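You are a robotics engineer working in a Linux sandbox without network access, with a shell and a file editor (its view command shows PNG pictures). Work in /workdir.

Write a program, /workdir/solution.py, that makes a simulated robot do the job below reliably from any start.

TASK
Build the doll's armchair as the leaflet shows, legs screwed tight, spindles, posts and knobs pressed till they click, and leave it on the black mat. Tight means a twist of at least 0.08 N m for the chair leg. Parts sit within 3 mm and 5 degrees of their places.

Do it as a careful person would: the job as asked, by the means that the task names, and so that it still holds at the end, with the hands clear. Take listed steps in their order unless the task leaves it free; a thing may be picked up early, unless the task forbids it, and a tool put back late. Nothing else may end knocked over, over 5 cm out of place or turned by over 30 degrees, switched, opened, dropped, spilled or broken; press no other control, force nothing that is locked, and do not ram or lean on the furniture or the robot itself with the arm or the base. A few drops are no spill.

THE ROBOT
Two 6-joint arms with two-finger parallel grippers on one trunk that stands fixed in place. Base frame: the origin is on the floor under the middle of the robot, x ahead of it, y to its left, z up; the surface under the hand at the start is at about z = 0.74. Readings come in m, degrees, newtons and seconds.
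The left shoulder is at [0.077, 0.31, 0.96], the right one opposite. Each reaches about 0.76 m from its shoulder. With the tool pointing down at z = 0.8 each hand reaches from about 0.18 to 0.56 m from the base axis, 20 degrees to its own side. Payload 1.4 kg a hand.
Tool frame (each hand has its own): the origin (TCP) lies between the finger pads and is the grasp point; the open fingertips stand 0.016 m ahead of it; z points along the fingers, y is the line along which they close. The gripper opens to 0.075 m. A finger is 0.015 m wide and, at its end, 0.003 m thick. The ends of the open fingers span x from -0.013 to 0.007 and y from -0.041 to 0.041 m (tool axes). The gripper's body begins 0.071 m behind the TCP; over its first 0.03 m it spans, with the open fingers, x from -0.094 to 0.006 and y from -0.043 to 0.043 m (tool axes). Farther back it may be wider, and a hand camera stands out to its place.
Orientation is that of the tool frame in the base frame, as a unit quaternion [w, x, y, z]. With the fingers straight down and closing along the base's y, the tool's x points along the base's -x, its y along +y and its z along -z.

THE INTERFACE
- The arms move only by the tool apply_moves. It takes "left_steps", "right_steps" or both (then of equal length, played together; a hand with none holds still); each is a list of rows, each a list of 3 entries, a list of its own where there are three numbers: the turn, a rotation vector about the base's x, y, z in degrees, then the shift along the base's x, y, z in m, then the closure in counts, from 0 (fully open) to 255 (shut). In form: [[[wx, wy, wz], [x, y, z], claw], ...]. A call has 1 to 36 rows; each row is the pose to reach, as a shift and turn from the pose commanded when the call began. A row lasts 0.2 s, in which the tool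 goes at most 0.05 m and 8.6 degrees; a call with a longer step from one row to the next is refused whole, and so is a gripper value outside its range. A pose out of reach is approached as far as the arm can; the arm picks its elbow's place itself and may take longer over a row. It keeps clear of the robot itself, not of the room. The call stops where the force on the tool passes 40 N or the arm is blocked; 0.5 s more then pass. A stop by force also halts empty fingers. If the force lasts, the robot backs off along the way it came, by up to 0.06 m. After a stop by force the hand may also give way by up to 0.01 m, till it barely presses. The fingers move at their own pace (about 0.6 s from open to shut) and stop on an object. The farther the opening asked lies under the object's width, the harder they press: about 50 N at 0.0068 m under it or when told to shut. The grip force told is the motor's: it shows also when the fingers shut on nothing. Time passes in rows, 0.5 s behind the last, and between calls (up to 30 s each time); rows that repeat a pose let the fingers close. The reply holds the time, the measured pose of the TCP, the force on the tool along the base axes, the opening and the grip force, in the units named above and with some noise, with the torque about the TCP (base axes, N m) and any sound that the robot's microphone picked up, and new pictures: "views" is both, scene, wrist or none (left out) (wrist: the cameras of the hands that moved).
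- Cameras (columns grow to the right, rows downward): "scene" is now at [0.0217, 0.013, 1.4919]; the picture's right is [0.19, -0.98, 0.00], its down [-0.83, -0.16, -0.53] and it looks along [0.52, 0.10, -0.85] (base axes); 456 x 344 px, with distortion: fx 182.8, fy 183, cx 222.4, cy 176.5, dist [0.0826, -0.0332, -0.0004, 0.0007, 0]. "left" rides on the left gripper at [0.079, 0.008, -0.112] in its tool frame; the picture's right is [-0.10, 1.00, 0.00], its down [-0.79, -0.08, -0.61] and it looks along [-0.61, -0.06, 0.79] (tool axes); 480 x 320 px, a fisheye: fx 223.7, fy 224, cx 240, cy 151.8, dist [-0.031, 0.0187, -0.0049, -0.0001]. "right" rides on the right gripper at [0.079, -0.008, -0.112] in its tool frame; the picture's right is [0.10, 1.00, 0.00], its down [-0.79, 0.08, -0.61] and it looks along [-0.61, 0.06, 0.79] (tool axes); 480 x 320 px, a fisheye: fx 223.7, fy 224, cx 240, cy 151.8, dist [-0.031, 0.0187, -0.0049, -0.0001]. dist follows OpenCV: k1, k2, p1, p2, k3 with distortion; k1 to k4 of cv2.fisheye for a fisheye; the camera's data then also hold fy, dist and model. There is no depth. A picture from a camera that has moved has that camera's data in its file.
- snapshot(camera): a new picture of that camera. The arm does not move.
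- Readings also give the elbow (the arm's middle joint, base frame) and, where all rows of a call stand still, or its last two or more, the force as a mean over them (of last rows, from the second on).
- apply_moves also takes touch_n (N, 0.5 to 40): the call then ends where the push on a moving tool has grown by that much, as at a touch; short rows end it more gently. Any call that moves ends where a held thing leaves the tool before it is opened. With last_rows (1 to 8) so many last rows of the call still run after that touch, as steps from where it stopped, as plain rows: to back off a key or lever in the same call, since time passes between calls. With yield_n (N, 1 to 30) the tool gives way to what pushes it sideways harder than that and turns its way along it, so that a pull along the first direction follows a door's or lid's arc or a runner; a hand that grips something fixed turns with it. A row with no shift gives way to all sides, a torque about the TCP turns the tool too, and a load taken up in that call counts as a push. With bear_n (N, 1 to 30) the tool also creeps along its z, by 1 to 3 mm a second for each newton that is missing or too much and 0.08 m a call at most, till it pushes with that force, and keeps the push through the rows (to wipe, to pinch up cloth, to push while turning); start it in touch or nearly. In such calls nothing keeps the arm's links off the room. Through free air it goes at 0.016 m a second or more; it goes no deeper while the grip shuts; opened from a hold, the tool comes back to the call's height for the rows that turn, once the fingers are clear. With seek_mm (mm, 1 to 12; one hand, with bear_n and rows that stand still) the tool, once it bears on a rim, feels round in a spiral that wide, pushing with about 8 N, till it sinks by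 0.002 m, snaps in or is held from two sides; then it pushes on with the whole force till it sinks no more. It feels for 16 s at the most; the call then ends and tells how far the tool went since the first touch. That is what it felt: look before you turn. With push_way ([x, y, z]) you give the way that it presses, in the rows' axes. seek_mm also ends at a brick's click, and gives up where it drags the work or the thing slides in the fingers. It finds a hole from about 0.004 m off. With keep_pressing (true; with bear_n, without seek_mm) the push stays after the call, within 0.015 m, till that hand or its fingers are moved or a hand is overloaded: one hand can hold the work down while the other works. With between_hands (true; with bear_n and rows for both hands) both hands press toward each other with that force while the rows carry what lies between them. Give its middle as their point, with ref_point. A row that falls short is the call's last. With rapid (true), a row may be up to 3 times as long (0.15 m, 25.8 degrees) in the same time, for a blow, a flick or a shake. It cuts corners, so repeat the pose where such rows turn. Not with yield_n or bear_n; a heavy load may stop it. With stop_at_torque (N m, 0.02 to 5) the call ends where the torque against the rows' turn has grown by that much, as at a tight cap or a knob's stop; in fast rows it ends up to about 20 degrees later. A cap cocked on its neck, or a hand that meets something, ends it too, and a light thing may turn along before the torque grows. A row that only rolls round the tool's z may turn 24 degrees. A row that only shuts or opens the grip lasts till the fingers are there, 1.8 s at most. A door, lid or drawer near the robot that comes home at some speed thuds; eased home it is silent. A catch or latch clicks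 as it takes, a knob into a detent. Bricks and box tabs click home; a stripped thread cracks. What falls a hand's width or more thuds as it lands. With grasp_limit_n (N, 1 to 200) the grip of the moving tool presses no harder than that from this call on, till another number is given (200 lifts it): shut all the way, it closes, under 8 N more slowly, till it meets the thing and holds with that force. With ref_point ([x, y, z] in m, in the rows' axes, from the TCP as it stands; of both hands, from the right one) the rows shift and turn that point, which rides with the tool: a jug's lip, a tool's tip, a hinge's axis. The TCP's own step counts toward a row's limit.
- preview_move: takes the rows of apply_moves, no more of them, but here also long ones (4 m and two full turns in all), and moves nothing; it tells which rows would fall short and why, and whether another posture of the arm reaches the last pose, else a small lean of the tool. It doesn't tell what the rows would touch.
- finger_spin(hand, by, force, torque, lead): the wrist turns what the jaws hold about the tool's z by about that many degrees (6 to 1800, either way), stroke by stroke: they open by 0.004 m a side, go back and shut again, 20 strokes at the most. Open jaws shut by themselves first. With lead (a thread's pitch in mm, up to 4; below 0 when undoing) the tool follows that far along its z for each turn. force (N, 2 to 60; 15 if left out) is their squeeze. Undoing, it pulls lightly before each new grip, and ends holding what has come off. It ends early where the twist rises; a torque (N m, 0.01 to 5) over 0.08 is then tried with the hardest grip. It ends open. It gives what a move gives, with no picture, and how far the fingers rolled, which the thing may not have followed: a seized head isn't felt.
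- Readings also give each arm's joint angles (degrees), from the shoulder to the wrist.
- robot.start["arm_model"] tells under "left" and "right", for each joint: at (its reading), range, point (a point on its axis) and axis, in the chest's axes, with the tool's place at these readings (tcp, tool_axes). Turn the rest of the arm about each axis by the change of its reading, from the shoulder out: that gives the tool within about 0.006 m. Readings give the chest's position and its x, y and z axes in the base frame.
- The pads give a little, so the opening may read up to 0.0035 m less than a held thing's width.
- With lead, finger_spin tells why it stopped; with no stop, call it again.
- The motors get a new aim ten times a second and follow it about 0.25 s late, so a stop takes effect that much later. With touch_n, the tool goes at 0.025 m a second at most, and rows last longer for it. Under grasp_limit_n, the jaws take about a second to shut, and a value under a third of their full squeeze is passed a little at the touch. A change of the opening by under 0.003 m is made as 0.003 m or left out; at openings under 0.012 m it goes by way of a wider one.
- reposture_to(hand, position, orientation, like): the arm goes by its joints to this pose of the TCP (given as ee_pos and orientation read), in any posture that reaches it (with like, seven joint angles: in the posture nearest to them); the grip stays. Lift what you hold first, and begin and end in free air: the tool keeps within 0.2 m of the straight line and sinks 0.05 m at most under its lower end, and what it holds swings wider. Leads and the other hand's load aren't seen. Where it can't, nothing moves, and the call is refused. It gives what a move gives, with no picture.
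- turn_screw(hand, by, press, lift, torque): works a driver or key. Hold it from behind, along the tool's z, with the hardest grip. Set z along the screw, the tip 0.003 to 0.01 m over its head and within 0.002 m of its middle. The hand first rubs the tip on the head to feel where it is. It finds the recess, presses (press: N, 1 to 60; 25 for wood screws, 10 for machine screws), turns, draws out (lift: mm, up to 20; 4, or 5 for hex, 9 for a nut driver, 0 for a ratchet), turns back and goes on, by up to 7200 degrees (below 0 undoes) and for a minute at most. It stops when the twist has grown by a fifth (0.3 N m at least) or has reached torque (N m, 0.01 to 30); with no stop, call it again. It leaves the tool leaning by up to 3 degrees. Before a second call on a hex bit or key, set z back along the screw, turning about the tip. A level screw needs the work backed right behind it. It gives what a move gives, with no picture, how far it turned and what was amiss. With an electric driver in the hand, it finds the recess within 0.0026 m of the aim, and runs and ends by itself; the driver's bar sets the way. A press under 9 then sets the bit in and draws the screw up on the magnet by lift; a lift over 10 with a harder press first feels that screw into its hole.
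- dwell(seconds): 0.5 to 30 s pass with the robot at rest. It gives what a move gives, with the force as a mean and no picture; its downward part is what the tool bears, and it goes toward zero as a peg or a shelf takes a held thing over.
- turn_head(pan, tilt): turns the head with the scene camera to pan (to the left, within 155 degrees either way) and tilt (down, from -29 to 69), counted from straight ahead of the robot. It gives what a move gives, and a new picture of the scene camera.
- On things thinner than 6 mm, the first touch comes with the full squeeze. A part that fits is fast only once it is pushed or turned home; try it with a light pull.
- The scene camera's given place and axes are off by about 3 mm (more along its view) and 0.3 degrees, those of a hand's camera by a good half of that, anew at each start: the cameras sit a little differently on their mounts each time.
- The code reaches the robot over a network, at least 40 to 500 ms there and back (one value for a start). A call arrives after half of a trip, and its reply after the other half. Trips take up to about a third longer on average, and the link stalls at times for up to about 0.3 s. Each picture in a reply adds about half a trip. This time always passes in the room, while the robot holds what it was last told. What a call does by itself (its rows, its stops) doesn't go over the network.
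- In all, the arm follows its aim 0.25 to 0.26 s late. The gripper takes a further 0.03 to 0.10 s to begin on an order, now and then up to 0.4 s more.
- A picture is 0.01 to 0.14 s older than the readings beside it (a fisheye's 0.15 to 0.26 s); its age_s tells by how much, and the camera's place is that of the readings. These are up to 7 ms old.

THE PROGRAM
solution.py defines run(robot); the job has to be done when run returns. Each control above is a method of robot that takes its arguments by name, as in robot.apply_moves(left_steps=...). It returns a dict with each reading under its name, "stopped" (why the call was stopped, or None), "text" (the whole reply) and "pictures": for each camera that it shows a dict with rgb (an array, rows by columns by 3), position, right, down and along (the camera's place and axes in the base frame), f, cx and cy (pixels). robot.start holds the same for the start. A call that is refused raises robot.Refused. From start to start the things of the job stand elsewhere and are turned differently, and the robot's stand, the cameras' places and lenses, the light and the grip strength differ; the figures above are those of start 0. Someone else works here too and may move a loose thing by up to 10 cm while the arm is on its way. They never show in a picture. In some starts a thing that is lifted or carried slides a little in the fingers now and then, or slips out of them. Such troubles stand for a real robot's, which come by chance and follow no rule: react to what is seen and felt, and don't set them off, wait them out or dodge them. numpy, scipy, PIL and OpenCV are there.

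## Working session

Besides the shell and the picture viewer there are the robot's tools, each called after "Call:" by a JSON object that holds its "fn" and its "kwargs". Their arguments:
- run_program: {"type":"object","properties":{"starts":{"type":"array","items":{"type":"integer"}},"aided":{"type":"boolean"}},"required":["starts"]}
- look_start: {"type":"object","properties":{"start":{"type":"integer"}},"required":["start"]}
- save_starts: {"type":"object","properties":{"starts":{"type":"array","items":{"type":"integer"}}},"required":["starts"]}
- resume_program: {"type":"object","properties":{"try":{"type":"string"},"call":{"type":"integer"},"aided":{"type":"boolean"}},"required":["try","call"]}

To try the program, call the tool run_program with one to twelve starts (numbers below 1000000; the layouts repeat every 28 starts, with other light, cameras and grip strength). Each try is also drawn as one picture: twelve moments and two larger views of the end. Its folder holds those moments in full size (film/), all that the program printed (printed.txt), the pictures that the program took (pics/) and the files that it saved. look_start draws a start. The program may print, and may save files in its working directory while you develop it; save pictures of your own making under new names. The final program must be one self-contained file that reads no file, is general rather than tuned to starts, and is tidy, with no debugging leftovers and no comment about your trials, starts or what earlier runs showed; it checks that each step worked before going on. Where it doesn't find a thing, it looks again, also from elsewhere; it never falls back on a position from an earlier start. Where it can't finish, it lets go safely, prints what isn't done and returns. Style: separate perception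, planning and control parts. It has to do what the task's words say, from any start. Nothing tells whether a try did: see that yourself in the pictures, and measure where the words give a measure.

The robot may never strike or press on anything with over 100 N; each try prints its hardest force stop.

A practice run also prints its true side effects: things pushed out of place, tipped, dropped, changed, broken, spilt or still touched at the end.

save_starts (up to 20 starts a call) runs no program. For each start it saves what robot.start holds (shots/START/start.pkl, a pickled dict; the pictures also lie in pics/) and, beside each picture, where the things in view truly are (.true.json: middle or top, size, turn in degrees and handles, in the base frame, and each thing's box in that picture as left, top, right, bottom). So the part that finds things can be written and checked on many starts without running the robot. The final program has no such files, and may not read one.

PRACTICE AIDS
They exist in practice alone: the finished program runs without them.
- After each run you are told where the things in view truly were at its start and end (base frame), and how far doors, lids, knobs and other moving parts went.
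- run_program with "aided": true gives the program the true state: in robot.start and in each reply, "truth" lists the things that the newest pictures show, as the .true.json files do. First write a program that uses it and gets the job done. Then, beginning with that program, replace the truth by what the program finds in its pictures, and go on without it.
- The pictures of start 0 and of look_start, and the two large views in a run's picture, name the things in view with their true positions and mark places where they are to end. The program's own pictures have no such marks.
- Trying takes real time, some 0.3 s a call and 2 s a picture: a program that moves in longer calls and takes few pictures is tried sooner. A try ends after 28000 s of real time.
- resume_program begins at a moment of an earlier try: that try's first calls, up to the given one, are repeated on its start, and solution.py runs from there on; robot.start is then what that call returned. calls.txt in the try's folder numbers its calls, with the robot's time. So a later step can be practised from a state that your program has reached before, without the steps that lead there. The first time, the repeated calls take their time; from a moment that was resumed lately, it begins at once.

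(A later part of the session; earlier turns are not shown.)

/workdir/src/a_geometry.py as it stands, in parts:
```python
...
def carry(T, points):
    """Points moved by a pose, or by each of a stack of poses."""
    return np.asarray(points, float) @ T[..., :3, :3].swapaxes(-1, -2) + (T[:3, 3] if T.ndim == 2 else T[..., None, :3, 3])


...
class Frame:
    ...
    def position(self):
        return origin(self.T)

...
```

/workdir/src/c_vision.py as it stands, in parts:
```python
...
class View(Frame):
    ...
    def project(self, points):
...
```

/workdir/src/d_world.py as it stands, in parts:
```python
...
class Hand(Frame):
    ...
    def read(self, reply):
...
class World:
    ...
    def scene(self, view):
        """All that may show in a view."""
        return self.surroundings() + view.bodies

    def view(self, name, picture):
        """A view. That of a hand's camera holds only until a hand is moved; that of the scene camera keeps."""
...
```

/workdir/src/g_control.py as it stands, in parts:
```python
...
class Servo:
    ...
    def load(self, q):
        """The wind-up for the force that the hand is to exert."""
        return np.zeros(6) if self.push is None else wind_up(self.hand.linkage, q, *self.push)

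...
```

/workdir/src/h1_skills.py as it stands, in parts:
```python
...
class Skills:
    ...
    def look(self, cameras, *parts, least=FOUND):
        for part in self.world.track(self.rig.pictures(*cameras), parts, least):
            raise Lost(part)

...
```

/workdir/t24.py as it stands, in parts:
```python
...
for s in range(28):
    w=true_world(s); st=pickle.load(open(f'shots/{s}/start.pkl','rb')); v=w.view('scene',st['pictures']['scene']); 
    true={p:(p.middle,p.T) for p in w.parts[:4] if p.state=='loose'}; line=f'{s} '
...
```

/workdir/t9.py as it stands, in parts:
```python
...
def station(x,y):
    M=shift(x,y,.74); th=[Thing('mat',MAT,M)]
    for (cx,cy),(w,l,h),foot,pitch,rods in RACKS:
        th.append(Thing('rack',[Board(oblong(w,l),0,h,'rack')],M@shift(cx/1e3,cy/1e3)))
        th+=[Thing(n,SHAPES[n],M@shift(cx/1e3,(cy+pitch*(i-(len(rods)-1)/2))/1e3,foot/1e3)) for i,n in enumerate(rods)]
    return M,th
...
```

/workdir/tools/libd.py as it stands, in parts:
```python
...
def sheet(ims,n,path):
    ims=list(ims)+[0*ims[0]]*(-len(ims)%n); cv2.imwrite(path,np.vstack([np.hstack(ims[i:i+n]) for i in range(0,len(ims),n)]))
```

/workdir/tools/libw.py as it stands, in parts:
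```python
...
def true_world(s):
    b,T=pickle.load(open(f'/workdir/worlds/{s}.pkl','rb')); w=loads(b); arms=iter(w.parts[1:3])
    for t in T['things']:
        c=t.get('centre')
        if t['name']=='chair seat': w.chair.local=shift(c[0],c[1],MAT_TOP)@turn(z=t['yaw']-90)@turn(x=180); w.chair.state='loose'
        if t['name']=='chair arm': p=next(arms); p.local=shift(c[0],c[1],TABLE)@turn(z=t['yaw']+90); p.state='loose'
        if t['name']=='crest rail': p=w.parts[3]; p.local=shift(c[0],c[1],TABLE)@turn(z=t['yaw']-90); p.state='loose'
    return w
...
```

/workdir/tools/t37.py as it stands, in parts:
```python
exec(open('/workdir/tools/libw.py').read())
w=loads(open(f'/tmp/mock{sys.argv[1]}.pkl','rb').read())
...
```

```bash
cd /workdir; cat src/c_vision.py; cat tools/dbg.py tools/libd.py tools/libw.py
```

```text
# ======================================================================================
# Perception: cameras, and fitting the outlines of known things to pictures.
# ======================================================================================

PIXEL_ORIGIN = -0.5
EDGE_NOISE = 1.0


class View(Frame):
    """A picture and the pose of the camera that took it."""

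    def __init__(self, picture, local=None, doubt=None, parent=None):
        super().__init__(self.reported(picture) if local is None else local, doubt, parent)
        self.focal = vec(picture["f"], picture.get("fy", picture["f"]))
        self.middle = vec(picture["cx"], picture["cy"])
        self.dist = vec(picture["dist"])
        self.fisheye = picture["model"] == "fisheye"
        self.rgb = np.asarray(picture["rgb"], np.float32)
        self.size = vec(self.rgb.shape[1], self.rgb.shape[0])
        self.smooth = cv2.GaussianBlur(self.rgb, (0, 0), 0.6)

    @staticmethod
    def reported(picture):
        u, _, vt = np.linalg.svd(np.stack([picture[k] for k in ("right", "down", "along")], 1))
        return pose(picture["position"], u @ vt)

    def _bend(self, r):
        k = self.dist
        r = np.minimum(r, 1.7)
        if self.fisheye:
            return 1 + r ** 2 * (k[0] + r ** 2 * (k[1] + r ** 2 * (k[2] + r ** 2 * k[3])))
        return 1 + r ** 2 * (k[0] + r ** 2 * (k[1] + r ** 2 * k[4]))

    def _skew(self, m):
        if self.fisheye:
            return 0.0
        x, y, (p1, p2) = m[..., 0], m[..., 1], self.dist[2:4]
        return np.stack([2 * p1 * x * y + p2 * (3 * x * x + y * y), p1 * (x * x + 3 * y * y) + 2 * p2 * x * y], -1)

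    def project(self, points):
        local = carry(inverse(self.T), points)
        off = np.hypot(local[..., 0], local[..., 1]) + 1e-12
        r = np.arctan2(off, local[..., 2])
        if not self.fisheye:
            r = np.tan(np.minimum(r, 1.3))
        m = local[..., :2] * (r / off)[..., None]
        return (m * self._bend(r)[..., None] + self._skew(m)) * self.focal + self.middle + PIXEL_ORIGIN

    def rays(self, pixels):
        bent = (np.asarray(pixels, float) - self.middle - PIXEL_ORIGIN) / self.focal
        m = bent
        for _ in range(6):
            m = (bent - self._skew(m)) / self._bend(np.linalg.norm(m, axis=-1))[..., None]
        r = np.linalg.norm(m, axis=-1, keepdims=True) + 1e-12
        angle = r if self.fisheye else np.arctan(r)
        return np.concatenate([m / r * np.sin(angle), np.cos(angle)], -1) @ self.T[:3, :3].T

    def on_level(self, pixels, z):
        rays = self.rays(pixels)
        return self.position + rays * ((z - self.position[2]) / rays[..., 2:])

    def shows(self, pixels, margin=3):
        inside = ((pixels > margin) & (pixels < self.size - 1 - margin)).all(-1)
        if self.fisheye:
            inside &= np.linalg.norm(pixels - self.size / 2, axis=-1) < 0.49 * self.size[0] - margin
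        return inside

    def colours(self, pixels):
        pixels = np.asarray(pixels, np.float32)
        grid = pixels.reshape(len(pixels), -1, 2)
        found = cv2.remap(self.smooth, grid, None, cv2.INTER_CUBIC, borderMode=cv2.BORDER_REPLICATE)
        return found.reshape(pixels.shape[:-1] + (3,))


def tint(rgb):
    """Log colour ratios and log brightness. Their differences do not depend on exposure or colour cast."""
    log = np.log(np.maximum(rgb, 0) + 6.0)
    return np.stack([log[..., 0] - log[..., 1], log[..., 1] - log[..., 2], log.mean(-1) / 4], -1)


def cast(eye, rays, things):
    """For each ray, the range and the tint of the first thing that it meets."""
    ranges, tints = np.full(len(rays), np.inf), np.full((len(rays), 3), np.nan)
    for thing in things:
        back = inverse(thing.T)
        local_eye, local_rays = carry(back, eye), rays @ back[:3, :3].T
        for shape in thing.shapes:
            to_centre = shape.centre - local_eye
            near = np.flatnonzero(to_centre @ to_centre - np.maximum(local_rays @ to_centre, 0) ** 2 < shape.radius ** 2)
            if len(near):
                met = shape.range_along(local_eye, local_rays[near])
                first = met < ranges[near]
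                ranges[near[first]] = met[first]
                tints[near[first]] = TINTS.get(shape.material, np.nan)
    return ranges, tints


class Outline:
    """Points on the outlines that some things should show in a view, and the edges found across them."""

    STEP = 0.5

    def __init__(self, view, things, scene, pitch=4.0):
        self.view, self.things = view, things
        points, tangents, owners, creased = [np.zeros((0, 3))], [np.zeros((0, 3))], [np.zeros(0, int)], [np.zeros(0, bool)]
        for index, thing in enumerate(things):
            T = thing.T
            eye = carry(inverse(T), view.position)
            for shape in thing.shapes:
                for p, t in shape.outline(eye, pitch / view.focal[0]):
                    points.append(carry(T, p))
                    tangents.append(t @ T[:3, :3].T)
                    owners.append(np.full(len(p), index))
                    creased.append(np.full(len(p), isinstance(shape, Board)))
        on = view.shows(view.project(np.concatenate(points)))
        points, tangents, owners, creased = (np.concatenate(values)[on] for values in (points, tangents, owners, creased))
        pixels = view.project(points)
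        along = unit(view.project(points + 1e-4 * tangents) - pixels)
        normals = along[:, ::-1] * (1, -1)
        depth = np.linalg.norm(points - view.position, axis=1)
        sides = [cast(view.position, view.rays(pixels + side * normals), scene) for side in (-2.0, 2.0)]
        slack = 0.004 + 0.03 * depth
        near, far = np.minimum(sides[0][0], sides[1][0]), np.maximum(sides[0][0], sides[1][0])
        contrast = (sides[1][1] - sides[0][1])[:, :2]
        seam = ~creased & (far < depth + slack) & (contrast == 0).all(1)
        on = (near > depth - 3 * slack) & (far > depth - slack) & ~seam
        self.points, self.owners, self.pixels = points[on], owners[on], pixels[on]
        self.along, self.normals = along[on], normals[on]
        self.contrast = contrast[on]

    def jacobian(self, frames):
        """How far each point moves across its edge, in pixels, for a twist of each frame."""
        moved = [self.view.project(self.points + 1e-5 * axis) - self.pixels for axis in np.eye(3)]
        gradient = np.stack([(m * self.normals).sum(1) for m in moved], 1) / 1e-5
        blocks = []
        for frame in frames:
            T = frame.T
            moves = vec([frame in thing.lineage() for thing in self.things])[self.owners] - (frame in self.view.lineage())
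            block = np.c_[np.cross(self.points - origin(T), gradient) @ T[:3, :3], gradient @ T[:3, :3]]
            blocks.append(block * moves[:, None])
        return blocks

    def edges(self, reach):
        """For offsets across each point: how well an edge there suits it, and that edge's exact offset."""
        offsets = np.arange(-reach - 2, reach + 2 + self.STEP, self.STEP)
        if not len(self.pixels):
            return np.zeros((0, len(offsets) - 8)), np.zeros((0, len(offsets) - 8))
        line = self.pixels[:, None] + offsets[:, None] * self.normals[:, None]
        strips = [self.view.colours(line + k * self.along[:, None]) for k in (-1.2, 0, 1.2)]
        profile = np.mean(strips, 0)
        brightness = (profile[:, 8:] + profile[:, :-8]).mean(-1) / 2
        slope = np.linalg.norm(profile[:, 2:] - profile[:, :-2], axis=-1)
        before, here, after = slope[:, 2:-4], slope[:, 3:-3], slope[:, 4:-2]
        peak = (here > before) & (here >= after)
        exact = offsets[4:-4] + self.STEP * np.where(peak, (after - before) / (2 * (2 * here - before - after) + 1e-6), 0)
        askew = np.linalg.norm(strips[2] - strips[0], axis=-1)[:, 4:-4] / 2.4
        strength = np.maximum(here - 0.7 * askew - 1.5, 0) / (2.5 + 0.04 * brightness)
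        hue = tint(profile)[..., :2]
        misfit = np.linalg.norm(hue[:, 8:] - hue[:, :-8] - self.contrast[:, None], axis=-1)
        allowed = 0.1 + 0.4 * np.linalg.norm(self.contrast, axis=-1, keepdims=True)
        suits = np.nan_to_num(0.1 + 0.9 * np.exp(-0.5 * (misfit / allowed) ** 2), nan=0.6)
        return peak * self.view.shows(line[:, 4:-4], 1) * suits * strength ** 2 / (1 + strength ** 2), exact

    def support(self, thing=None):
        """The share of a thing's outline that the picture bears out, and the number of points judged."""
        on = np.ones(len(self.points), bool) if thing is None else self.owners == self.things.index(thing)
        if not on.any():
            return 0.0, 0
        merit, exact = self.edges(2)
        return float(np.minimum(2 * merit * (np.abs(exact) < 1.0), 1).max(1)[on].mean()), int(on.sum())


def share_found(outlines, things):
    """The share of these things' outlines that some pictures bear out."""
    shares, counts = vec([outline.support(thing) for outline in outlines for thing in things]).T
    return shares @ counts / (counts.sum() + 2)


def best_offsets(J, mean, merit, exact, reach, trials):
    """The unknowns x, with prior N(mean, I), for which the offsets J x meet the most edges."""
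    rows = np.arange(len(J))
    starts = [np.zeros(len(mean))]
    width = 1.5
    if trials:
        width = max(1.5, reach / 7)
        field = gaussian_filter1d(maximum_filter1d(merit, int(2 * width) | 1, axis=1), 2 * width, axis=1)
        guesses = mean + np.random.default_rng(0).standard_normal((trials, len(mean))) * 1.2
        some = rows[::1 + len(rows) // 500]
        cells = np.clip((guesses @ J[some].T + reach) / Outline.STEP + 0.5, 0, field.shape[1] - 1).astype(int)
        starts += list(guesses[np.argsort(-field[some, cells].sum(1))[:7]])
    order = np.argsort(-merit, axis=1)[:, :6]
    merit, exact = merit[rows[:, None], order], exact[rows[:, None], order]
    results = []
    for x in starts:
        for sigma in np.geomspace(width * 1.3, 0.55, 9 if trials else 5):
            weight = merit * np.exp(-0.5 * ((exact - (J @ x)[:, None]) / sigma) ** 2)
            score = np.log1p(weight.sum(1) / 0.15).sum()
            weight /= weight.sum(1, keepdims=True) + 0.15
            noise = max(EDGE_NOISE, sigma) ** 2
            information = J.T @ (J * weight.sum(1)[:, None]) / noise
            x = np.linalg.solve(information + np.eye(len(x)), J.T @ (weight * exact).sum(1) / noise + mean)
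        results.append((0.3 * score - 0.5 * length(x - mean) ** 2, x, information))
    return max(results, key=lambda result: result[0])[1:]


def fit(frames, sightings, rounds=3):
    """Adjust uncertain frames so that outlines meet edges. A sighting is (view, things to match, things that hide)."""
    priors = [frame.local for frame in frames]
    roots = [frame.doubt for frame in frames]
    state = np.zeros(6 * len(frames))
    for attempt in range(rounds):
        outlines = [Outline(*sighting) for sighting in sightings]
        J = np.vstack([np.hstack([block @ root for block, root in zip(outline.jacobian(frames), roots)])
                       for outline in outlines])
        if not len(J):
            return outlines
        wide = float(np.clip(3 * np.percentile(np.linalg.norm(J, axis=1), 80), 4, 30))
        reach = int(wide if attempt == 0 else 4 if attempt == rounds - 1 else max(4, wide / 3))
        merit, exact = map(np.vstack, zip(*[outline.edges(reach) for outline in outlines]))
        step, information = best_offsets(J, -state, merit, exact, reach, 1500 if attempt == 0 and reach > 4 else 0)
        state += step
        for i, frame in enumerate(frames):
            frame.local = priors[i] @ pose_of(roots[i] @ state[6 * i:6 * i + 6])
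    covariance = np.linalg.inv(information + np.eye(len(state)))
    for i, frame in enumerate(frames):
        frame.doubt = roots[i] @ np.linalg.cholesky(covariance[6 * i:6 * i + 6, 6 * i:6 * i + 6])
    return [Outline(*sighting) for sighting in sightings]


class Evidence:
    """Where a view shows a shape's material, unexplained by the known scene: +1 there, -1 where not, 0 where it cannot tell."""

    def __init__(self, view, scene, shape, highest):
        self.view, self.stride = view, 2 if view.fisheye else 1
        pixels = np.stack(np.meshgrid(*[np.arange(0, size, self.stride) for size in view.size]), -1)
        ranges, expected = np.full(pixels.shape[:2], np.inf), np.full(pixels.shape[:2] + (3,), np.nan)
        rays, on = view.rays(pixels), view.shows(pixels)
        on &= rays[..., 2] < -0.1
        ranges[on], expected[on] = cast(view.position, rays[on], scene)
        seen = tint(view.smooth[::self.stride, ::self.stride])
        known = np.isfinite(expected[..., 0])
        seen -= np.median((seen - expected)[known], 0) if known.any() else 0
        expected, near = np.nan_to_num(expected), np.ones((3, 3), np.uint8)
        expected = np.clip(seen, cv2.erode(expected, near), cv2.dilate(expected, near))
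        pixels_across = np.median(np.ptp(shape.probes[:, :3], axis=0)) * view.focal[0] / ranges
        towards = (TINTS[shape.material] - expected) * np.clip(pixels_across / 6.5, 0.55, 1)[..., None]
        apart = np.linalg.norm(towards, axis=-1)
        share = ((seen - expected) * towards).sum(-1) / (apart ** 2 + 1e-6)
        astray = np.linalg.norm(seen - expected - np.clip(share, 0, 1.5)[..., None] * towards, axis=-1)
        heights = view.position[2] + np.where(known, ranges, 0) * rays[..., 2]
        unsure = (cv2.dilate(1 - known.astype(np.uint8), near, iterations=2) > 0) | (apart < 0.11) | (heights > highest)
        self.map = np.clip(5 * (share - 0.45), -1, 1) * np.clip(2 - astray / 0.11, 0, 1) * ~unsure
        self.pixels = pixels[self.map > 0.3]

    def at(self, points):
        cells = np.round(self.view.project(points) / self.stride).astype(int)
        inside = ((cells >= 0) & (cells < self.map.shape[::-1])).all(-1)
        cells = np.clip(cells, 0, np.array(self.map.shape[::-1]) - 1)
        return self.map[cells[..., 1], cells[..., 0]] * inside

    def likeness(self, shape, poses):
        """For each pose of a shape, about 1 if the material fills it and not the bench around it."""
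        body = carry(poses, shape.probes[::1 + len(shape.probes) // 60, :3] * 0.92 + 0.08 * shape.centre)
        around = carry(poses, halo(shape))
        aside = np.abs(around[..., 2] - carry(poses, shape.centre[None])[..., 2]) < 0.008
        inner, outer = self.at(body), self.at(around) * aside
        filled = inner.sum(1) / (np.abs(inner).sum(1) + 0.3 * inner.shape[1])
        return 1.3 * filled - np.maximum(outer, 0).sum(1) / (aside.sum(1) + 1)


def halo(shape, distance=0.009):
    """Points all round a shape, at some distance from it."""
    balls = shape.probes[::1 + len(shape.probes) // 40]
    ways = unit(vec([way for way in itertools.product((-1, 0, 1), repeat=3) if np.count_nonzero(way) in (1, 2)]))
    points = (balls[:, None, :3] + (balls[:, None, 3:] + distance) * ways).reshape(-1, 3)
    points = points[shape.clearance(points) > 0.8 * distance]
    return points[::1 + len(points) // 150]


def find_mat(view):
    """Roughly where the mat's middle is: a square that is not green, amid green, between the racks."""
    step = 0.004
    xs, ys = np.arange(0.05, 0.85, step), np.arange(-0.7, 0.7, step)
    ground = np.stack([*np.meshgrid(xs, ys, indexing="ij"), np.full((len(xs), len(ys)), TABLE)], -1)
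    seen = tint(view.colours(view.project(ground)))
    green = seen[..., 0] < np.percentile(seen[30:140, 75:275, 0], 25) + 0.11
    x, y = np.meshgrid(np.arange(-45, 46) * step, np.arange(-100, 101) * step, indexing="ij")
    off = np.maximum(np.abs(x), np.abs(y))
    pattern = 1.0 * (off < MAT_SIDE / 2 + 0.03) - 2.0 * (off < MAT_SIDE / 2)
    for middle, size, *_ in RACKS:
        pattern -= (np.abs(x - middle[0] / 1000) < size[0] / 2000) & (np.abs(y - middle[1] / 1000) < size[1] / 2000)
    score = cv2.filter2D(2.0 * green - 1, -1, pattern, borderType=cv2.BORDER_CONSTANT)
    score[(xs < 0.25) | (xs > 0.6)] = score[:, np.abs(ys) > 0.3] = -np.inf
    return ground[np.unravel_index(score.argmax(), score.shape)]

# ---------------------------------------------------------------- development hooks
import pickle, time, io, base64, os, sys, traceback
np.set_printoptions(precision=4, suppress=True, linewidth=220)
DBG = dict(n=0, t0=time.time(), log=[], looks=0, t=0.0)
def mm(v, d=1): return (np.asarray(v) * 1e3).round(d)
def tw(T): t = twist_of(T); return f"r{np.degrees(t[:3]).round(2)} t{mm(t[3:])}"
def say(*a): print(f"[{DBG['n']} {DBG['t']:.0f}s w{time.time()-DBG['t0']:.0f}]", *a, flush=True)
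STANDARD = ('time_s', 'left_', 'right_', 'chest', 'head pan', 'left joints', 'right joints')
_call = Rig.call
def call(self, control, **kw):
    DBG['n'] += 1
    r = _call(self, control, **kw)
    DBG['t'] = r.get('time_s', DBG['t']); DBG['reply'] = r
    extra = [l for l in r['text'].split('\n') if l and not l.startswith(STANDARD) and control != 'snapshot']
    if extra: say(control, ' | '.join(extra))
    if control != 'snapshot':
        DBG['log'].append((DBG['n'], control, kw, {k: v for k, v in r.items() if k not in ('pictures', 'text')},
            {h.side: (s.aim.copy(), h.q.copy(), s.load(h.q), s.sure) for h, s in self.servos.items()}))
    return r
Rig.call = call
def overlay(o, sc=2):
    v = o.view; im = (255 * (v.rgb[..., ::-1] / 255.) ** 0.75).astype(np.uint8)
    im = cv2.resize(im, None, fx=sc, fy=sc, interpolation=cv2.INTER_CUBIC)
    if len(o.pixels):
        m, e = o.edges(2); good = np.minimum(2 * m * (np.abs(e) < 1), 1).max(1)
        for u, g in zip(o.pixels, good):
            c = tuple(np.round((u + .5) * sc - .5).astype(int)); cv2.circle(im, c, 1, (0, 255, 255) if g > 0.5 else (255, 0, 255), -1)
    return np.ascontiguousarray(im[::-1, ::-1]) if v.fisheye else im[:640, :]
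class _P(pickle.Pickler):
    def persistent_id(s, o):
        if isinstance(o, list) and id(o) in _SH: return ('shapes', _SH[id(o)])
        if isinstance(o, type) and globals().get(o.__name__) is o and o.__module__ == Frame.__module__: return ('class', o.__name__)
        if o is DBG.get('robot') and o is not None: return ('robot', '')
class _U(pickle.Unpickler):
    def persistent_load(s, p): return _SHN[p[1]] if p[0] == 'shapes' else globals()[p[1]] if p[0] == 'class' else DBG.get('robot')
_SHN = dict(SHAPES, MAT=MAT, BENCH=BENCH, BORDER=BENCH_BORDER, LEAFLET=LEAFLET, PEDESTAL=PEDESTAL, F1=FINGERS[1], F2=FINGERS[-1], HOUSING=HOUSING, CAMERA=CAMERA, **{f'L{i}': l[2] for i, l in enumerate(LINKS)})
_SH = {id(v): k for k, v in _SHN.items()}
def dumps(o): f = io.BytesIO(); _P(f).dump(o); return f.getvalue()
def loads(b): return _U(io.BytesIO(b)).load()
def checkpoint(o, label):
    os.makedirs('ck', exist_ok=True); open(f"ck/{DBG['n']:04d}.pkl", 'wb').write(dumps((DBG['n'], o))); say('CHECKPOINT', label)
_track = World.track; _match = World.match
def match(self, views, hands, subjects):
    fr = hands + subjects; before = [f.local for f in fr]
    outs = _match(self, views, hands, subjects); DBG['outs'] = outs
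    say('look', ' '.join('%.2f/%d' % o.support() for o in outs), *[f"| {getattr(f,'name',None) or f.side[0]} {'%.2f' % share_found(outs, self.assembly(f)) if f in subjects else ''} {tw(inverse(b)@f.local)}" for f, b in zip(fr, before)])
    return outs
def track(self, pictures, subjects=(), *a, **k):
    os.makedirs('look', exist_ok=True); name = f"look/{DBG['n']:04d}"
    open(name + '.pkl', 'wb').write(dumps((self, pictures, subjects)))
    r = _track(self, pictures, subjects, *a, **k)
    cv2.imwrite(name + '.jpg', np.hstack([overlay(o) for o in DBG['outs']]))
    return r
World.track = track; World.match = match
def status(rig, h, T=None):
    s = rig.servos[h]
    say(h.side, origin(h.T).round(4), 'q', h.q.round(0), 'lag', (s.aim - h.q - s.load(h.q)).round(1), 'F', h.force.round(1), 'M', h.torque, 'w', mm(h.width), '' if T is None else f"miss {mm(origin(h.T)-origin(T))} {rotvec_of(h.T[:3,:3]@T[:3,:3].T).round(1)}")
def develop(robot, fresh, body):
    DBG['robot'] = robot
    try:
        if STATE:
            DBG['n'], o = loads(base64.b64decode(STATE))
        else:
            o = fresh(robot)
        body(o)
    except Exception:
        traceback.print_exc(file=sys.stdout)
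    finally:
        pickle.dump(DBG['log'], open('log.pkl', 'wb')); say('END')
exec(open('/workdir/tools/lib.py').read())
_src=open('/workdir/tools/dbg.py').read()
exec(_src[:_src.index('STANDARD =')]); exec(_src[_src.index('def overlay'):_src.index('def checkpoint')])
def look(path): return loads(open(path,'rb').read())
def oldlook(f):
    w,pics,subj=look(f)
    for p in w.parts:
        p.shapes=SHAPES[p.name]
        if not hasattr(p,'turned'): p.turned,p.tight=0,False
    for h in w.hands: h.things=h.body(h,h.q,h.width)
    return w,pics,subj
def crop(v,c,half=0.03,size=160):
    d=unit(c-v.position); ex=unit(np.cross(d,vec(0,0,1))); ey=np.cross(ex,d); g=np.linspace(-half,half,size)
    P=c+g[None,:,None]*ex-g[:,None,None]*ey
    im=cv2.remap(v.rgb,v.project(P).astype(np.float32),None,cv2.INTER_CUBIC)
    return np.ascontiguousarray((255*(np.clip(im[...,::-1],0,255)/255.)**0.7).astype(np.uint8))
def sheet(ims,n,path):
    ims=list(ims)+[0*ims[0]]*(-len(ims)%n); cv2.imwrite(path,np.vstack([np.hstack(ims[i:i+n]) for i in range(0,len(ims),n)]))
exec(open('/workdir/tools/libd.py').read())
def true_world(s):
    b,T=pickle.load(open(f'/workdir/worlds/{s}.pkl','rb')); w=loads(b); arms=iter(w.parts[1:3])
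    for t in T['things']:
        c=t.get('centre')
        if t['name']=='chair seat': w.chair.local=shift(c[0],c[1],MAT_TOP)@turn(z=t['yaw']-90)@turn(x=180); w.chair.state='loose'
        if t['name']=='chair arm': p=next(arms); p.local=shift(c[0],c[1],TABLE)@turn(z=t['yaw']+90); p.state='loose'
        if t['name']=='crest rail': p=w.parts[3]; p.local=shift(c[0],c[1],TABLE)@turn(z=t['yaw']-90); p.state='loose'
    return w
def mount(w,seating):
    p=next(p for p in w.parts if p.name==seating.name and p.state!='mounted'); p.parent,p.local,p.state=w.chair,seating.pose,'mounted'; return p
```

```bash
cd /workdir; ls runs | tail -20; for s in 8 12 25; do echo == $s; grep -a "##\|^\[.*identify" runs/013_start$s/printed.txt | cut -c1-150 | head -40; done
```

```text
007_start3
008_start3
009_start3
010_start3
011_start11
011_start17
011_start3
012_start17
013_start0
013_start1
013_start12
013_start14
013_start19
013_start21
013_start22
013_start25
013_start4
013_start5
013_start7
013_start8
== 8
[4 6s w11] identify 0.86 seat loose [0.401 0.085 0.751] x174 z[ 0.  0. -1.]
[24 49s w70] identify 0.84 seat loose [0.401 0.085 0.751] x-8 z[-0. -0. -1.]
[24 49s w70] ##  inspect [0.401 0.085 0.751] True seat loose [0.401 0.085 0.751] x-8 z[-0. -0. -1.]
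[28 62s w90] identify 0.35 arm loose [ 0.388 -0.292  0.747] x-10 z[0. 0. 1.]
[28 62s w91] identify 0.90 crest loose [ 0.364 -0.295  0.753] x78 z[0. 0. 1.]
[28 62s w91] ##  inspect [ 0.365 -0.298  0.753] True crest loose [ 0.364 -0.295  0.753] x78 z[0. 0. 1.]
[30 68s w103] ##  inspect [0.388 0.412 0.747] False arm
[32 73s w112] identify 0.72 arm loose [0.21  0.15  0.747] x-93 z[0. 0. 1.]
[34 76s w117] identify 0.76 arm loose [0.21  0.149 0.747] x-93 z[0. 0. 1.]
[36 79s w122] identify 0.74 arm loose [0.21  0.149 0.747] x-93 z[0. 0. 1.]
[36 79s w122] ##  inspect [0.21  0.151 0.755] True arm loose [0.21  0.149 0.747] x-93 z[0. 0. 1.]
[38 84s w131] identify 0.68 arm loose [0.361 0.461 0.747] x-88 z[0. 0. 1.]
[38 84s w131] ##  inspect [0.388 0.412 0.747] True arm loose [0.361 0.461 0.747] x-88 z[0. 0. 1.]
[40 92s w145] identify 0.81 knob loose [0.565 0.317 0.749] x-95 z[-0.08 -1.    0.  ]
[42 97s w153] identify 0.90 knob loose [0.564 0.317 0.749] x-96 z[-0.1  -0.99  0.  ]
[42 97s w153] ##  inspect [0.562 0.323 0.753] True knob loose [0.564 0.317 0.749] x-96 z[-0.1  -0.99  0.  ]
[44 103s w162] ##  inspect [0.375 0.379 0.749] False knob
[46 107s w166] ##  inspect [0.396 0.41  0.753] False knob
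[48 109s w171] ##  inspect [0.394 0.435 0.753] False knob
[50 112s w175] ##  inspect [0.391 0.467 0.749] False knob
[55 127s w190] ##  inspect [0.194 0.212 0.753] False knob
[57 132s w196] identify 0.30 knob loose [ 0.183 -0.387  0.749] x27 z[0.89 0.46 0.  ]
[57 132s w196] ##  inspect [ 0.213 -0.38   0.749] False knob
[59 135s w200] ##  inspect [ 0.317 -0.38   0.749] False knob
[63 144s w211] ##  inspect [ 0.387 -0.262  0.749] False knob
[67 150s w220] ##  inspect [ 0.316 -0.264  0.749] False knob
[69 153s w223] ##  inspect [ 0.388 -0.264  0.753] False knob
[73 163s w236] ##  inspect [ 0.462 -0.097  0.749] False knob
[75 168s w241] ##  inspect [ 0.461 -0.125  0.749] False knob
[79 178s w252] ##  inspect [ 0.168 -0.133  0.749] False knob
[89 200s w276] ##  inspect [0.339 0.495 0.749] False knob
[91 204s w281] identify 0.32 knob loose [0.465 0.289 0.749] x-146 z[-0.83 -0.56  0.  ]
[91 204s w281] ##  inspect [0.459 0.323 0.749] False knob
[95 214s w293] ##  inspect [0.47  0.221 0.749] False knob
[99 220s w301] ##  inspect [0.479 0.226 0.749] False knob
[101 227s w307] identify 0.51 knob loose [ 0.151 -0.365  0.749] x56 z[0.56 0.83 0.  ]
[101 227s w307] ##  inspect [ 0.172 -0.325  0.753] False knob
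[105 237s w318] identify 0.36 knob loose [0.466 0.3   0.749] x-180 z[-1.   -0.01  0.  ]
[105 237s w318] ##  inspect [0.459 0.315 0.749] False knob
[109 247s w328] ## TROUBLE the knob is not found find < find_loose_parts < persist
== 12
[4 6s w8] identify 0.86 seat loose [0.412 0.14  0.751] x8 z[ 0. -0. -1.]
[24 45s w63] identify 0.83 seat loose [0.409 0.139 0.751] x8 z[ 0. -0. -1.]
[24 45s w63] ##  inspect [0.412 0.14  0.751] True seat loose [0.409 0.139 0.751] x8 z[ 0. -0. -1.]
[28 56s w79] identify 0.69 arm loose [0.442 0.314 0.747] x-163 z[0. 0. 1.]
[28 56s w80] identify 0.29 crest loose [0.5   0.335 0.75 ] x105 z[ 0.26 -0.97  0.  ]
[28 56s w80] ##  inspect [0.47 0.32 0.75] False crest
[30 63s w90] identify 0.35 arm loose [ 0.351 -0.174  0.747] x31 z[0. 0. 1.]
[30 63s w91] identify 0.96 crest loose [ 0.328 -0.179  0.753] x-56 z[0. 0. 1.]
[30 63s w91] ##  inspect [ 0.333 -0.183  0.753] True crest loose [ 0.328 -0.179  0.753] x-56 z[0. 0. 1.]
[32 67s w98] identify 0.70 arm loose [0.437 0.458 0.747] x44 z[0. 0. 1.]
[32 67s w98] ##  inspect [0.439 0.462 0.747] True arm loose [0.437 0.458 0.747] x44 z[0. 0. 1.]
[34 71s w104] identify 0.73 arm loose [0.443 0.314 0.747] x-163 z[0. 0. 1.]
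[34 71s w104] ##  inspect [0.444 0.313 0.747] True arm loose [0.443 0.314 0.747] x-163 z[0. 0. 1.]
[37 78s w116] identify 0.86 knob loose [0.346 0.515 0.749] x53 z[0.6 0.8 0. ]
[39 83s w126] identify 0.90 knob loose [0.346 0.515 0.749] x45 z[0.7  0.71 0.  ]
[39 83s w126] ##  inspect [0.343 0.512 0.753] True knob loose [0.346 0.515 0.749] x45 z[0.7  0.71 0.  ]
[41 89s w136] ##  inspect [0.4   0.049 0.755] False knob
[43 92s w140] ##  inspect [0.335 0.22  0.755] False knob
[45 95s w147] ##  inspect [0.418 0.05  0.751] False knob
[47 99s w154] ##  inspect [0.501 0.126 0.751] False knob
[52 116s w176] ##  inspect [0.396 0.047 0.755] False knob
[54 121s w183] ##  inspect [ 0.204 -0.321  0.753] False knob
[56 124s w188] ##  inspect [0.335 0.22  0.755] False knob
[58 127s w193] ##  inspect [0.423 0.052 0.751] False knob
[62 138s w209] identify 0.25 knob loose [ 0.411 -0.129  0.749] x135 z[-0.71  0.7   0.  ]
[62 138s w209] ##  inspect [ 0.377 -0.127  0.749] False knob
[66 147s w220] ##  inspect [ 0.352 -0.142  0.749] False knob
[68 153s w228] identify 0.38 knob loose [ 0.313 -0.184  0.753] x45 z[0. 0. 1.]
[68 153s w228] ##  inspect [ 0.322 -0.164  0.749] False knob
[72 160s w238] identify 0.48 knob loose [0.513 0.344 0.749] x-174 z[-0.99 -0.11  0.  ]
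[72 160s w238] ##  inspect [0.505 0.359 0.749] False knob
[76 169s w248] identify 0.46 knob loose [ 0.413 -0.145  0.749] x166 z[-0.97  0.23  0.  ]
[76 169s w248] ##  inspect [ 0.377 -0.128  0.749] False knob
[80 177s w258] identify 0.48 knob loose [0.513 0.345 0.749] x-172 z[-0.99 -0.13  0.  ]
[80 177s w258] ##  inspect [0.505 0.351 0.749] False knob
[88 192s w275] ##  inspect [0.378 0.428 0.753] False knob
[90 194s w278] ##  inspect [0.497 0.309 0.753] False knob
[94 202s w289] ##  inspect [0.404 0.402 0.749] False knob
[96 205s w293] ##  inspect [0.453 0.293 0.749] False knob
[100 211s w301] ##  inspect [0.471 0.272 0.753] False knob
== 25
[4 7s w13] identify 0.87 seat loose [0.312 0.141 0.751] x-7 z[-0. -0. -1.]
[24 46s w73] identify 0.94 seat loose [0.311 0.141 0.751] x-7 z[-0. -0. -1.]
[24 46s w73] ##  inspect [0.312 0.141 0.751] True seat loose [0.311 0.141 0.751] x-7 z[-0. -0. -1.]
[28 57s w91] identify 0.30 arm loose [ 0.275 -0.255  0.747] x160 z[0. 0. 1.]
[28 57s w91] identify 0.89 crest loose [ 0.289 -0.265  0.753] x68 z[0. 0. 1.]
[28 57s w91] ##  inspect [ 0.291 -0.266  0.753] True crest loose [ 0.289 -0.265  0.753] x68 z[0. 0. 1.]
[30 63s w101] identify 0.78 arm loose [0.284 0.4   0.747] x35 z[0. 0. 1.]
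[30 63s w101] ##  inspect [0.322 0.428 0.747] True arm loose [0.284 0.4   0.747] x35 z[0. 0. 1.]
[32 68s w109] identify 0.68 arm loose [0.569 0.48  0.747] x69 z[0. 0. 1.]
[32 68s w109] ##  inspect [0.576 0.483 0.747] True arm loose [0.569 0.48  0.747] x69 z[0. 0. 1.]
[34 81s w129] identify 0.93 knob loose [0.314 0.306 0.749] x164 z[-0.96  0.27  0.  ]
[34 81s w129] ##  inspect [0.315 0.308 0.753] True knob loose [0.314 0.306 0.749] x164 z[-0.96  0.27  0.  ]
[36 84s w135] ##  inspect [0.356 0.436 0.753] False knob
[38 87s w141] identify 0.39 knob loose [0.414 0.456 0.749] x150 z[-0.87  0.5   0.  ]
[38 87s w141] ##  inspect [0.365 0.461 0.749] False knob
[40 90s w145] ##  inspect [0.343 0.454 0.753] False knob
[42 96s w151] ##  inspect [0.484 0.425 0.749] False knob
[47 109s w164] identify 0.30 knob loose [0.224 0.348 0.749] x-13 z[ 0.97 -0.23  0.  ]
[47 109s w164] ##  inspect [0.211 0.367 0.749] False knob
[49 115s w170] ##  inspect [0.484 0.425 0.749] False knob
[52 123s w178] ##  inspect [ 0.768 -0.33   0.749] False knob
[56 137s w195] ##  inspect [ 0.307 -0.256  0.749] False knob
[58 142s w199] ##  inspect [ 0.335 -0.265  0.749] False knob
[62 148s w209] ##  inspect [ 0.232 -0.224  0.749] False knob
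[68 159s w221] ##  inspect [ 0.314 -0.25   0.749] False knob
[70 161s w224] ##  inspect [ 0.262 -0.231  0.749] False knob
[74 173s w237] identify 0.40 knob loose [ 0.444 -0.033  0.749] x-177 z[-1.   -0.05  0.  ]
[74 173s w237] ##  inspect [ 0.437 -0.024  0.749] False knob
[78 181s w245] ##  inspect [0.529 0.414 0.749] False knob
[83 208s w276] ##  inspect [ 0.338 -0.265  0.749] False knob
[87 215s w285] identify 0.47 knob loose [ 0.421 -0.206  0.749] x61 z[0.48 0.88 0.  ]
[87 215s w285] ##  inspect [ 0.412 -0.184  0.749] False knob
[91 224s w295] identify 0.21 knob loose [0.415 0.302 0.749] x-150 z[-0.86 -0.5   0.  ]
[91 224s w295] ##  inspect [0.408 0.303 0.749] False knob
[93 228s w300] identify 0.43 knob loose [0.415 0.445 0.749] x-149 z[-0.85 -0.52  0.  ]
[93 228s w300] ##  inspect [0.407 0.449 0.749] False knob
[95 234s w310] identify 0.23 knob loose [0.56  0.488 0.749] x66 z[0.4  0.91 0.  ]
[95 234s w310] ##  inspect [0.558 0.511 0.749] False knob
[99 242s w323] identify 0.47 knob loose [ 0.324 -0.162  0.749] x-8 z[ 0.99 -0.14  0.  ]
[99 242s w323] ##  inspect [ 0.325 -0.169  0.749] False knob
```

```bash
cd /workdir; ls runs/013_start8 runs/013_start8/pics | head -30; python3 - <<'EOF'
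import cv2, numpy as np
ims=[]
for s in (8,12,25):
    import glob
    f=sorted(glob.glob(f'runs/013_start{s}/pics/*scene.png'))
    print(f[:5])
    im=cv2.imread(f[1] if len(f)>1 else f[0])
    c=im[90:260,60:260]
    c=(255*(c/255.)**0.7).astype(np.uint8)
    ims.append(cv2.resize(c,None,fx=3.2,fy=3.2,interpolation=cv2.INTER_CUBIC))
cv2.imwrite('view/k.png',np.hstack(ims))
EOF
```

```text
runs/013_start8:
calls.txt
film
film.png
log.pkl
look
pics
printed.txt
solution.py

runs/013_start8/pics:
000_left.json
000_left.png
000_right.json
000_right.png
000_scene.json
000_scene.png
004_scene.json
004_scene.png
005_scene.json
005_scene.png
007_left.json
007_left.png
009_left.json
009_left.png
012_left.json
012_left.png
014_left.json
014_left.png
018_right.json
['runs/013_start8/pics/000_scene.png', 'runs/013_start8/pics/004_scene.png', 'runs/013_start8/pics/005_scene.png', 'runs/013_start8/pics/033_scene.png', 'runs/013_start8/pics/070_scene.png']
['runs/013_start12/pics/000_scene.png', 'runs/013_start12/pics/004_scene.png', 'runs/013_start12/pics/005_scene.png', 'runs/013_start12/pics/033_scene.png', 'runs/013_start12/pics/065_scene.png']
['runs/013_start25/pics/000_scene.png', 'runs/013_start25/pics/004_scene.png', 'runs/013_start25/pics/005_scene.png', 'runs/013_start25/pics/033_scene.png', 'runs/013_start25/pics/059_scene.png']
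```

View /workdir/view/k.png

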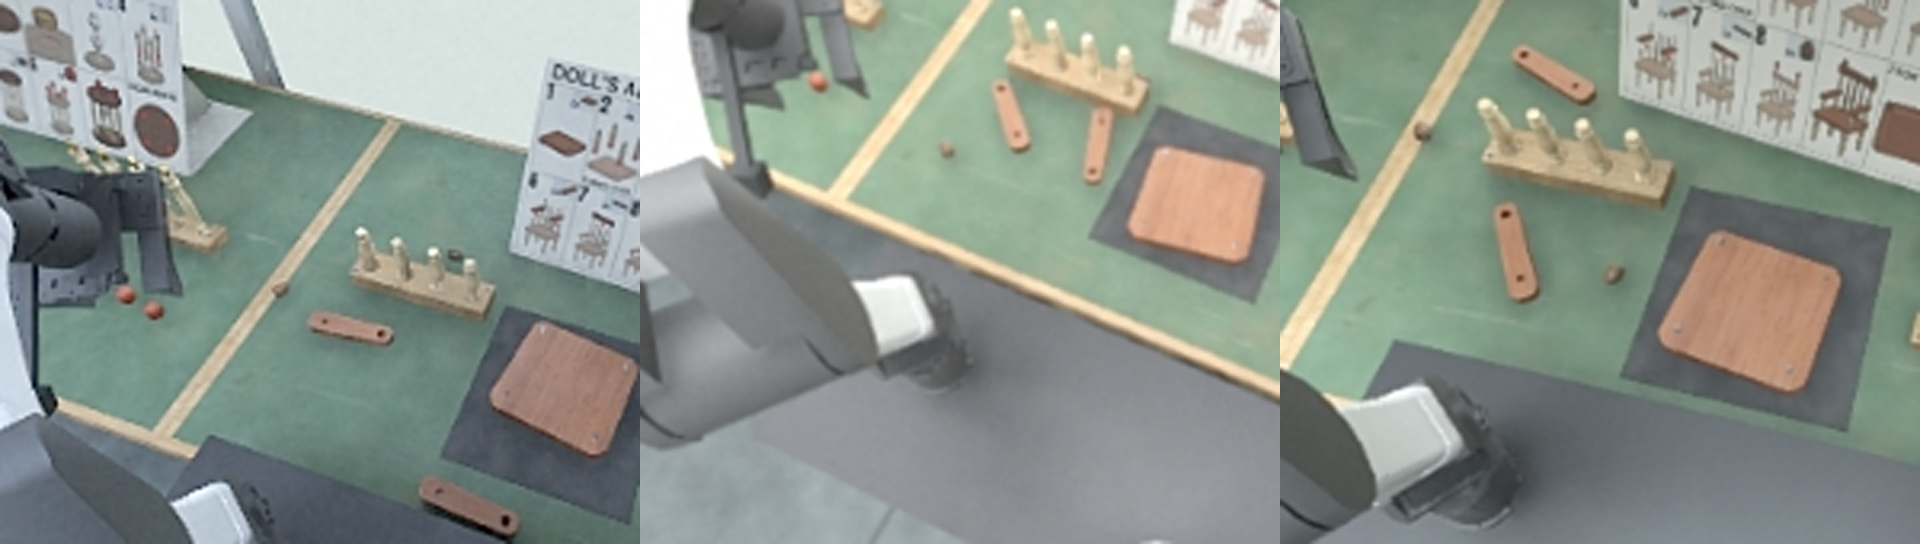

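```bash
cd /workdir; cat > tools/t38.py <<'EOF'
exec(open('/workdir/tools/libw.py').read())
ims=[]
for s in range(28):
    w=true_world(s); st=pickle.load(open(f'shots/{s}/start.pkl','rb')); v=w.view('scene',st['pictures']['scene'])
    xs=np.arange(0.36,-0.26,-0.002); ys=np.arange(0.60,0.06,-0.002)
    P=carry(w.station.T,np.stack([*np.meshgrid(xs,ys,indexing='ij'),np.full((len(xs),len(ys)),0.009)],-1))
    im=cv2.remap(v.rgb,v.project(P).astype(np.float32),None,cv2.INTER_CUBIC)
    im=np.ascontiguousarray((255*(np.clip(im[...,::-1],0,255)/255.)**0.7).astype(np.uint8))
    cv2.putText(im,f'{s} {w.station.position[0]:.2f} {w.station.position[1]:.2f}',(3,14),0,0.5,(0,0,255),1); ims.append(im)
sheet(ims,7,'view/k.png')
EOF
export OMP_NUM_THREADS=1; python3 tools/t38.py; cat /tmp/all1.txt
```

```text
(no output)
```

View /workdir/view/k.png

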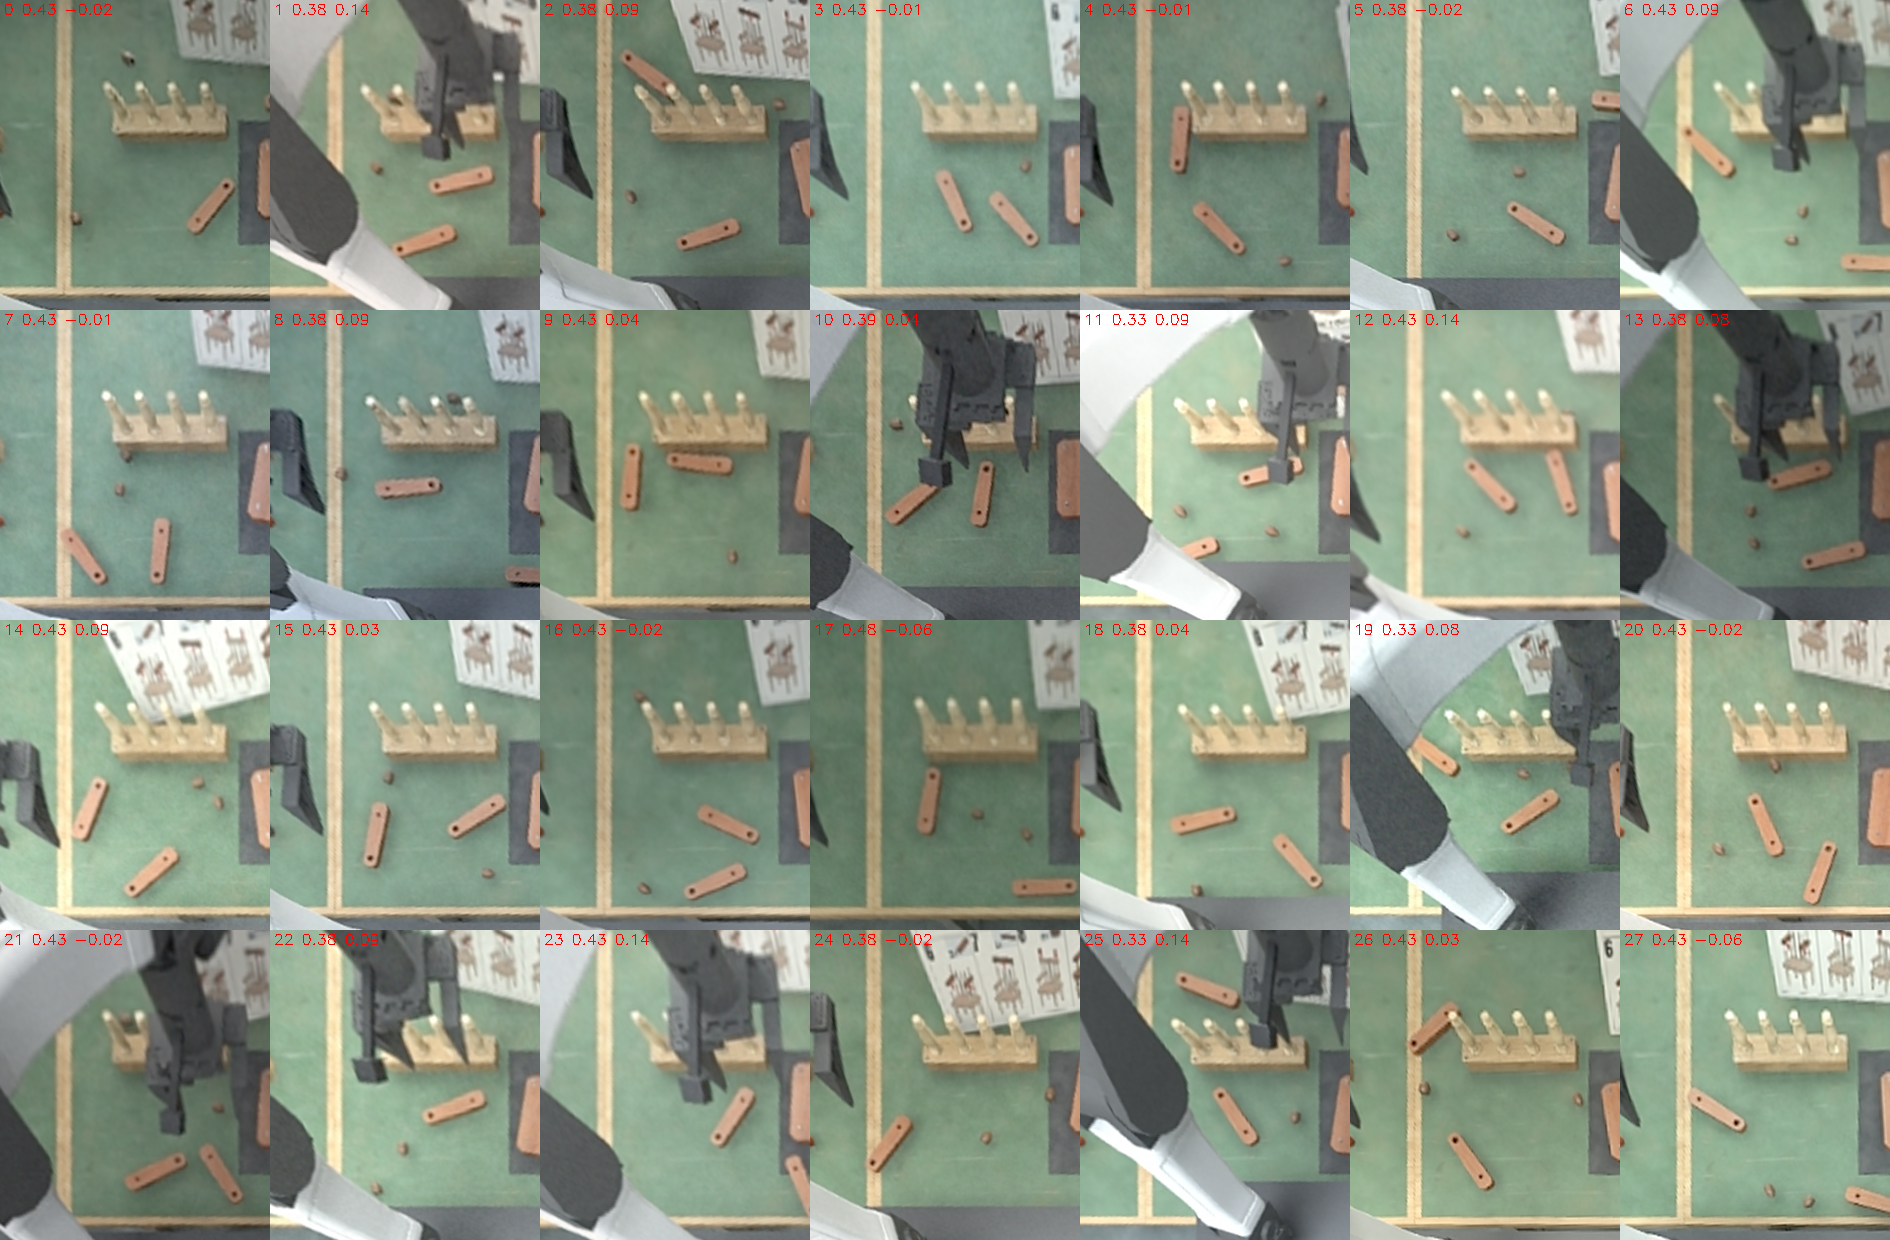

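```bash
cd /workdir; cat > tools/t39.py <<'EOF'
exec(open('/workdir/tools/libw.py').read())
import glob
s=sys.argv[1]; ims=[]
for f in sorted(glob.glob(f'runs/{s}/look/*.pkl')):
    w,pics,_=look(f)
    for name,pic in pics.items():
        if name=='scene': continue
        v=w.view(name,pic)
        if v.position[2]<0.88: continue
        xs=np.arange(0.40,-0.26,-0.0025); ys=np.arange(0.56,-0.2,-0.0025)
        P=carry(w.station.T,np.stack([*np.meshgrid(xs,ys,indexing='ij'),np.full((len(xs),len(ys)),0.009)],-1))
        if name=='right': continue
        im=cv2.remap(v.rgb,v.project(P).astype(np.float32),None,cv2.INTER_CUBIC)
        im=np.ascontiguousarray((255*(np.clip(im[...,::-1],0,255)/255.)**0.7).astype(np.uint8))
        cv2.putText(im,f[-8:-4],(3,14),0,0.5,(0,0,255),1); ims.append(im)
print(len(ims)); sheet(ims[-24:],6,'view/k.png')
EOF
export OMP_NUM_THREADS=1; python3 tools/t39.py 013_start12; cat /tmp/all1.txt
```

```text
54
      6 Trouble: no way to bring the arm to its place
      1 Giving up: no way to bring the arm to its place
      1 Not done: 2 x arm, 1 x crest, 2 x knob
      1 start 0: robot 721s calls 360 pics 108 cpu 56 takes 13 true mounted 11 yaw -45 [-0. -0.]
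      6 Trouble: the chair cannot be stood up
      1 Giving up: the chair cannot be stood up
      1 Not done: 3 x spindle, 2 x tall post, 2 x short post, 2 x arm, 1 x crest, 2 x knob, standing the chair on the mat
      1 start 5: robot 352s calls 173 pics 55 cpu 58 takes 6 true mounted 4 yaw 16 [-0.02  -0.043]
```

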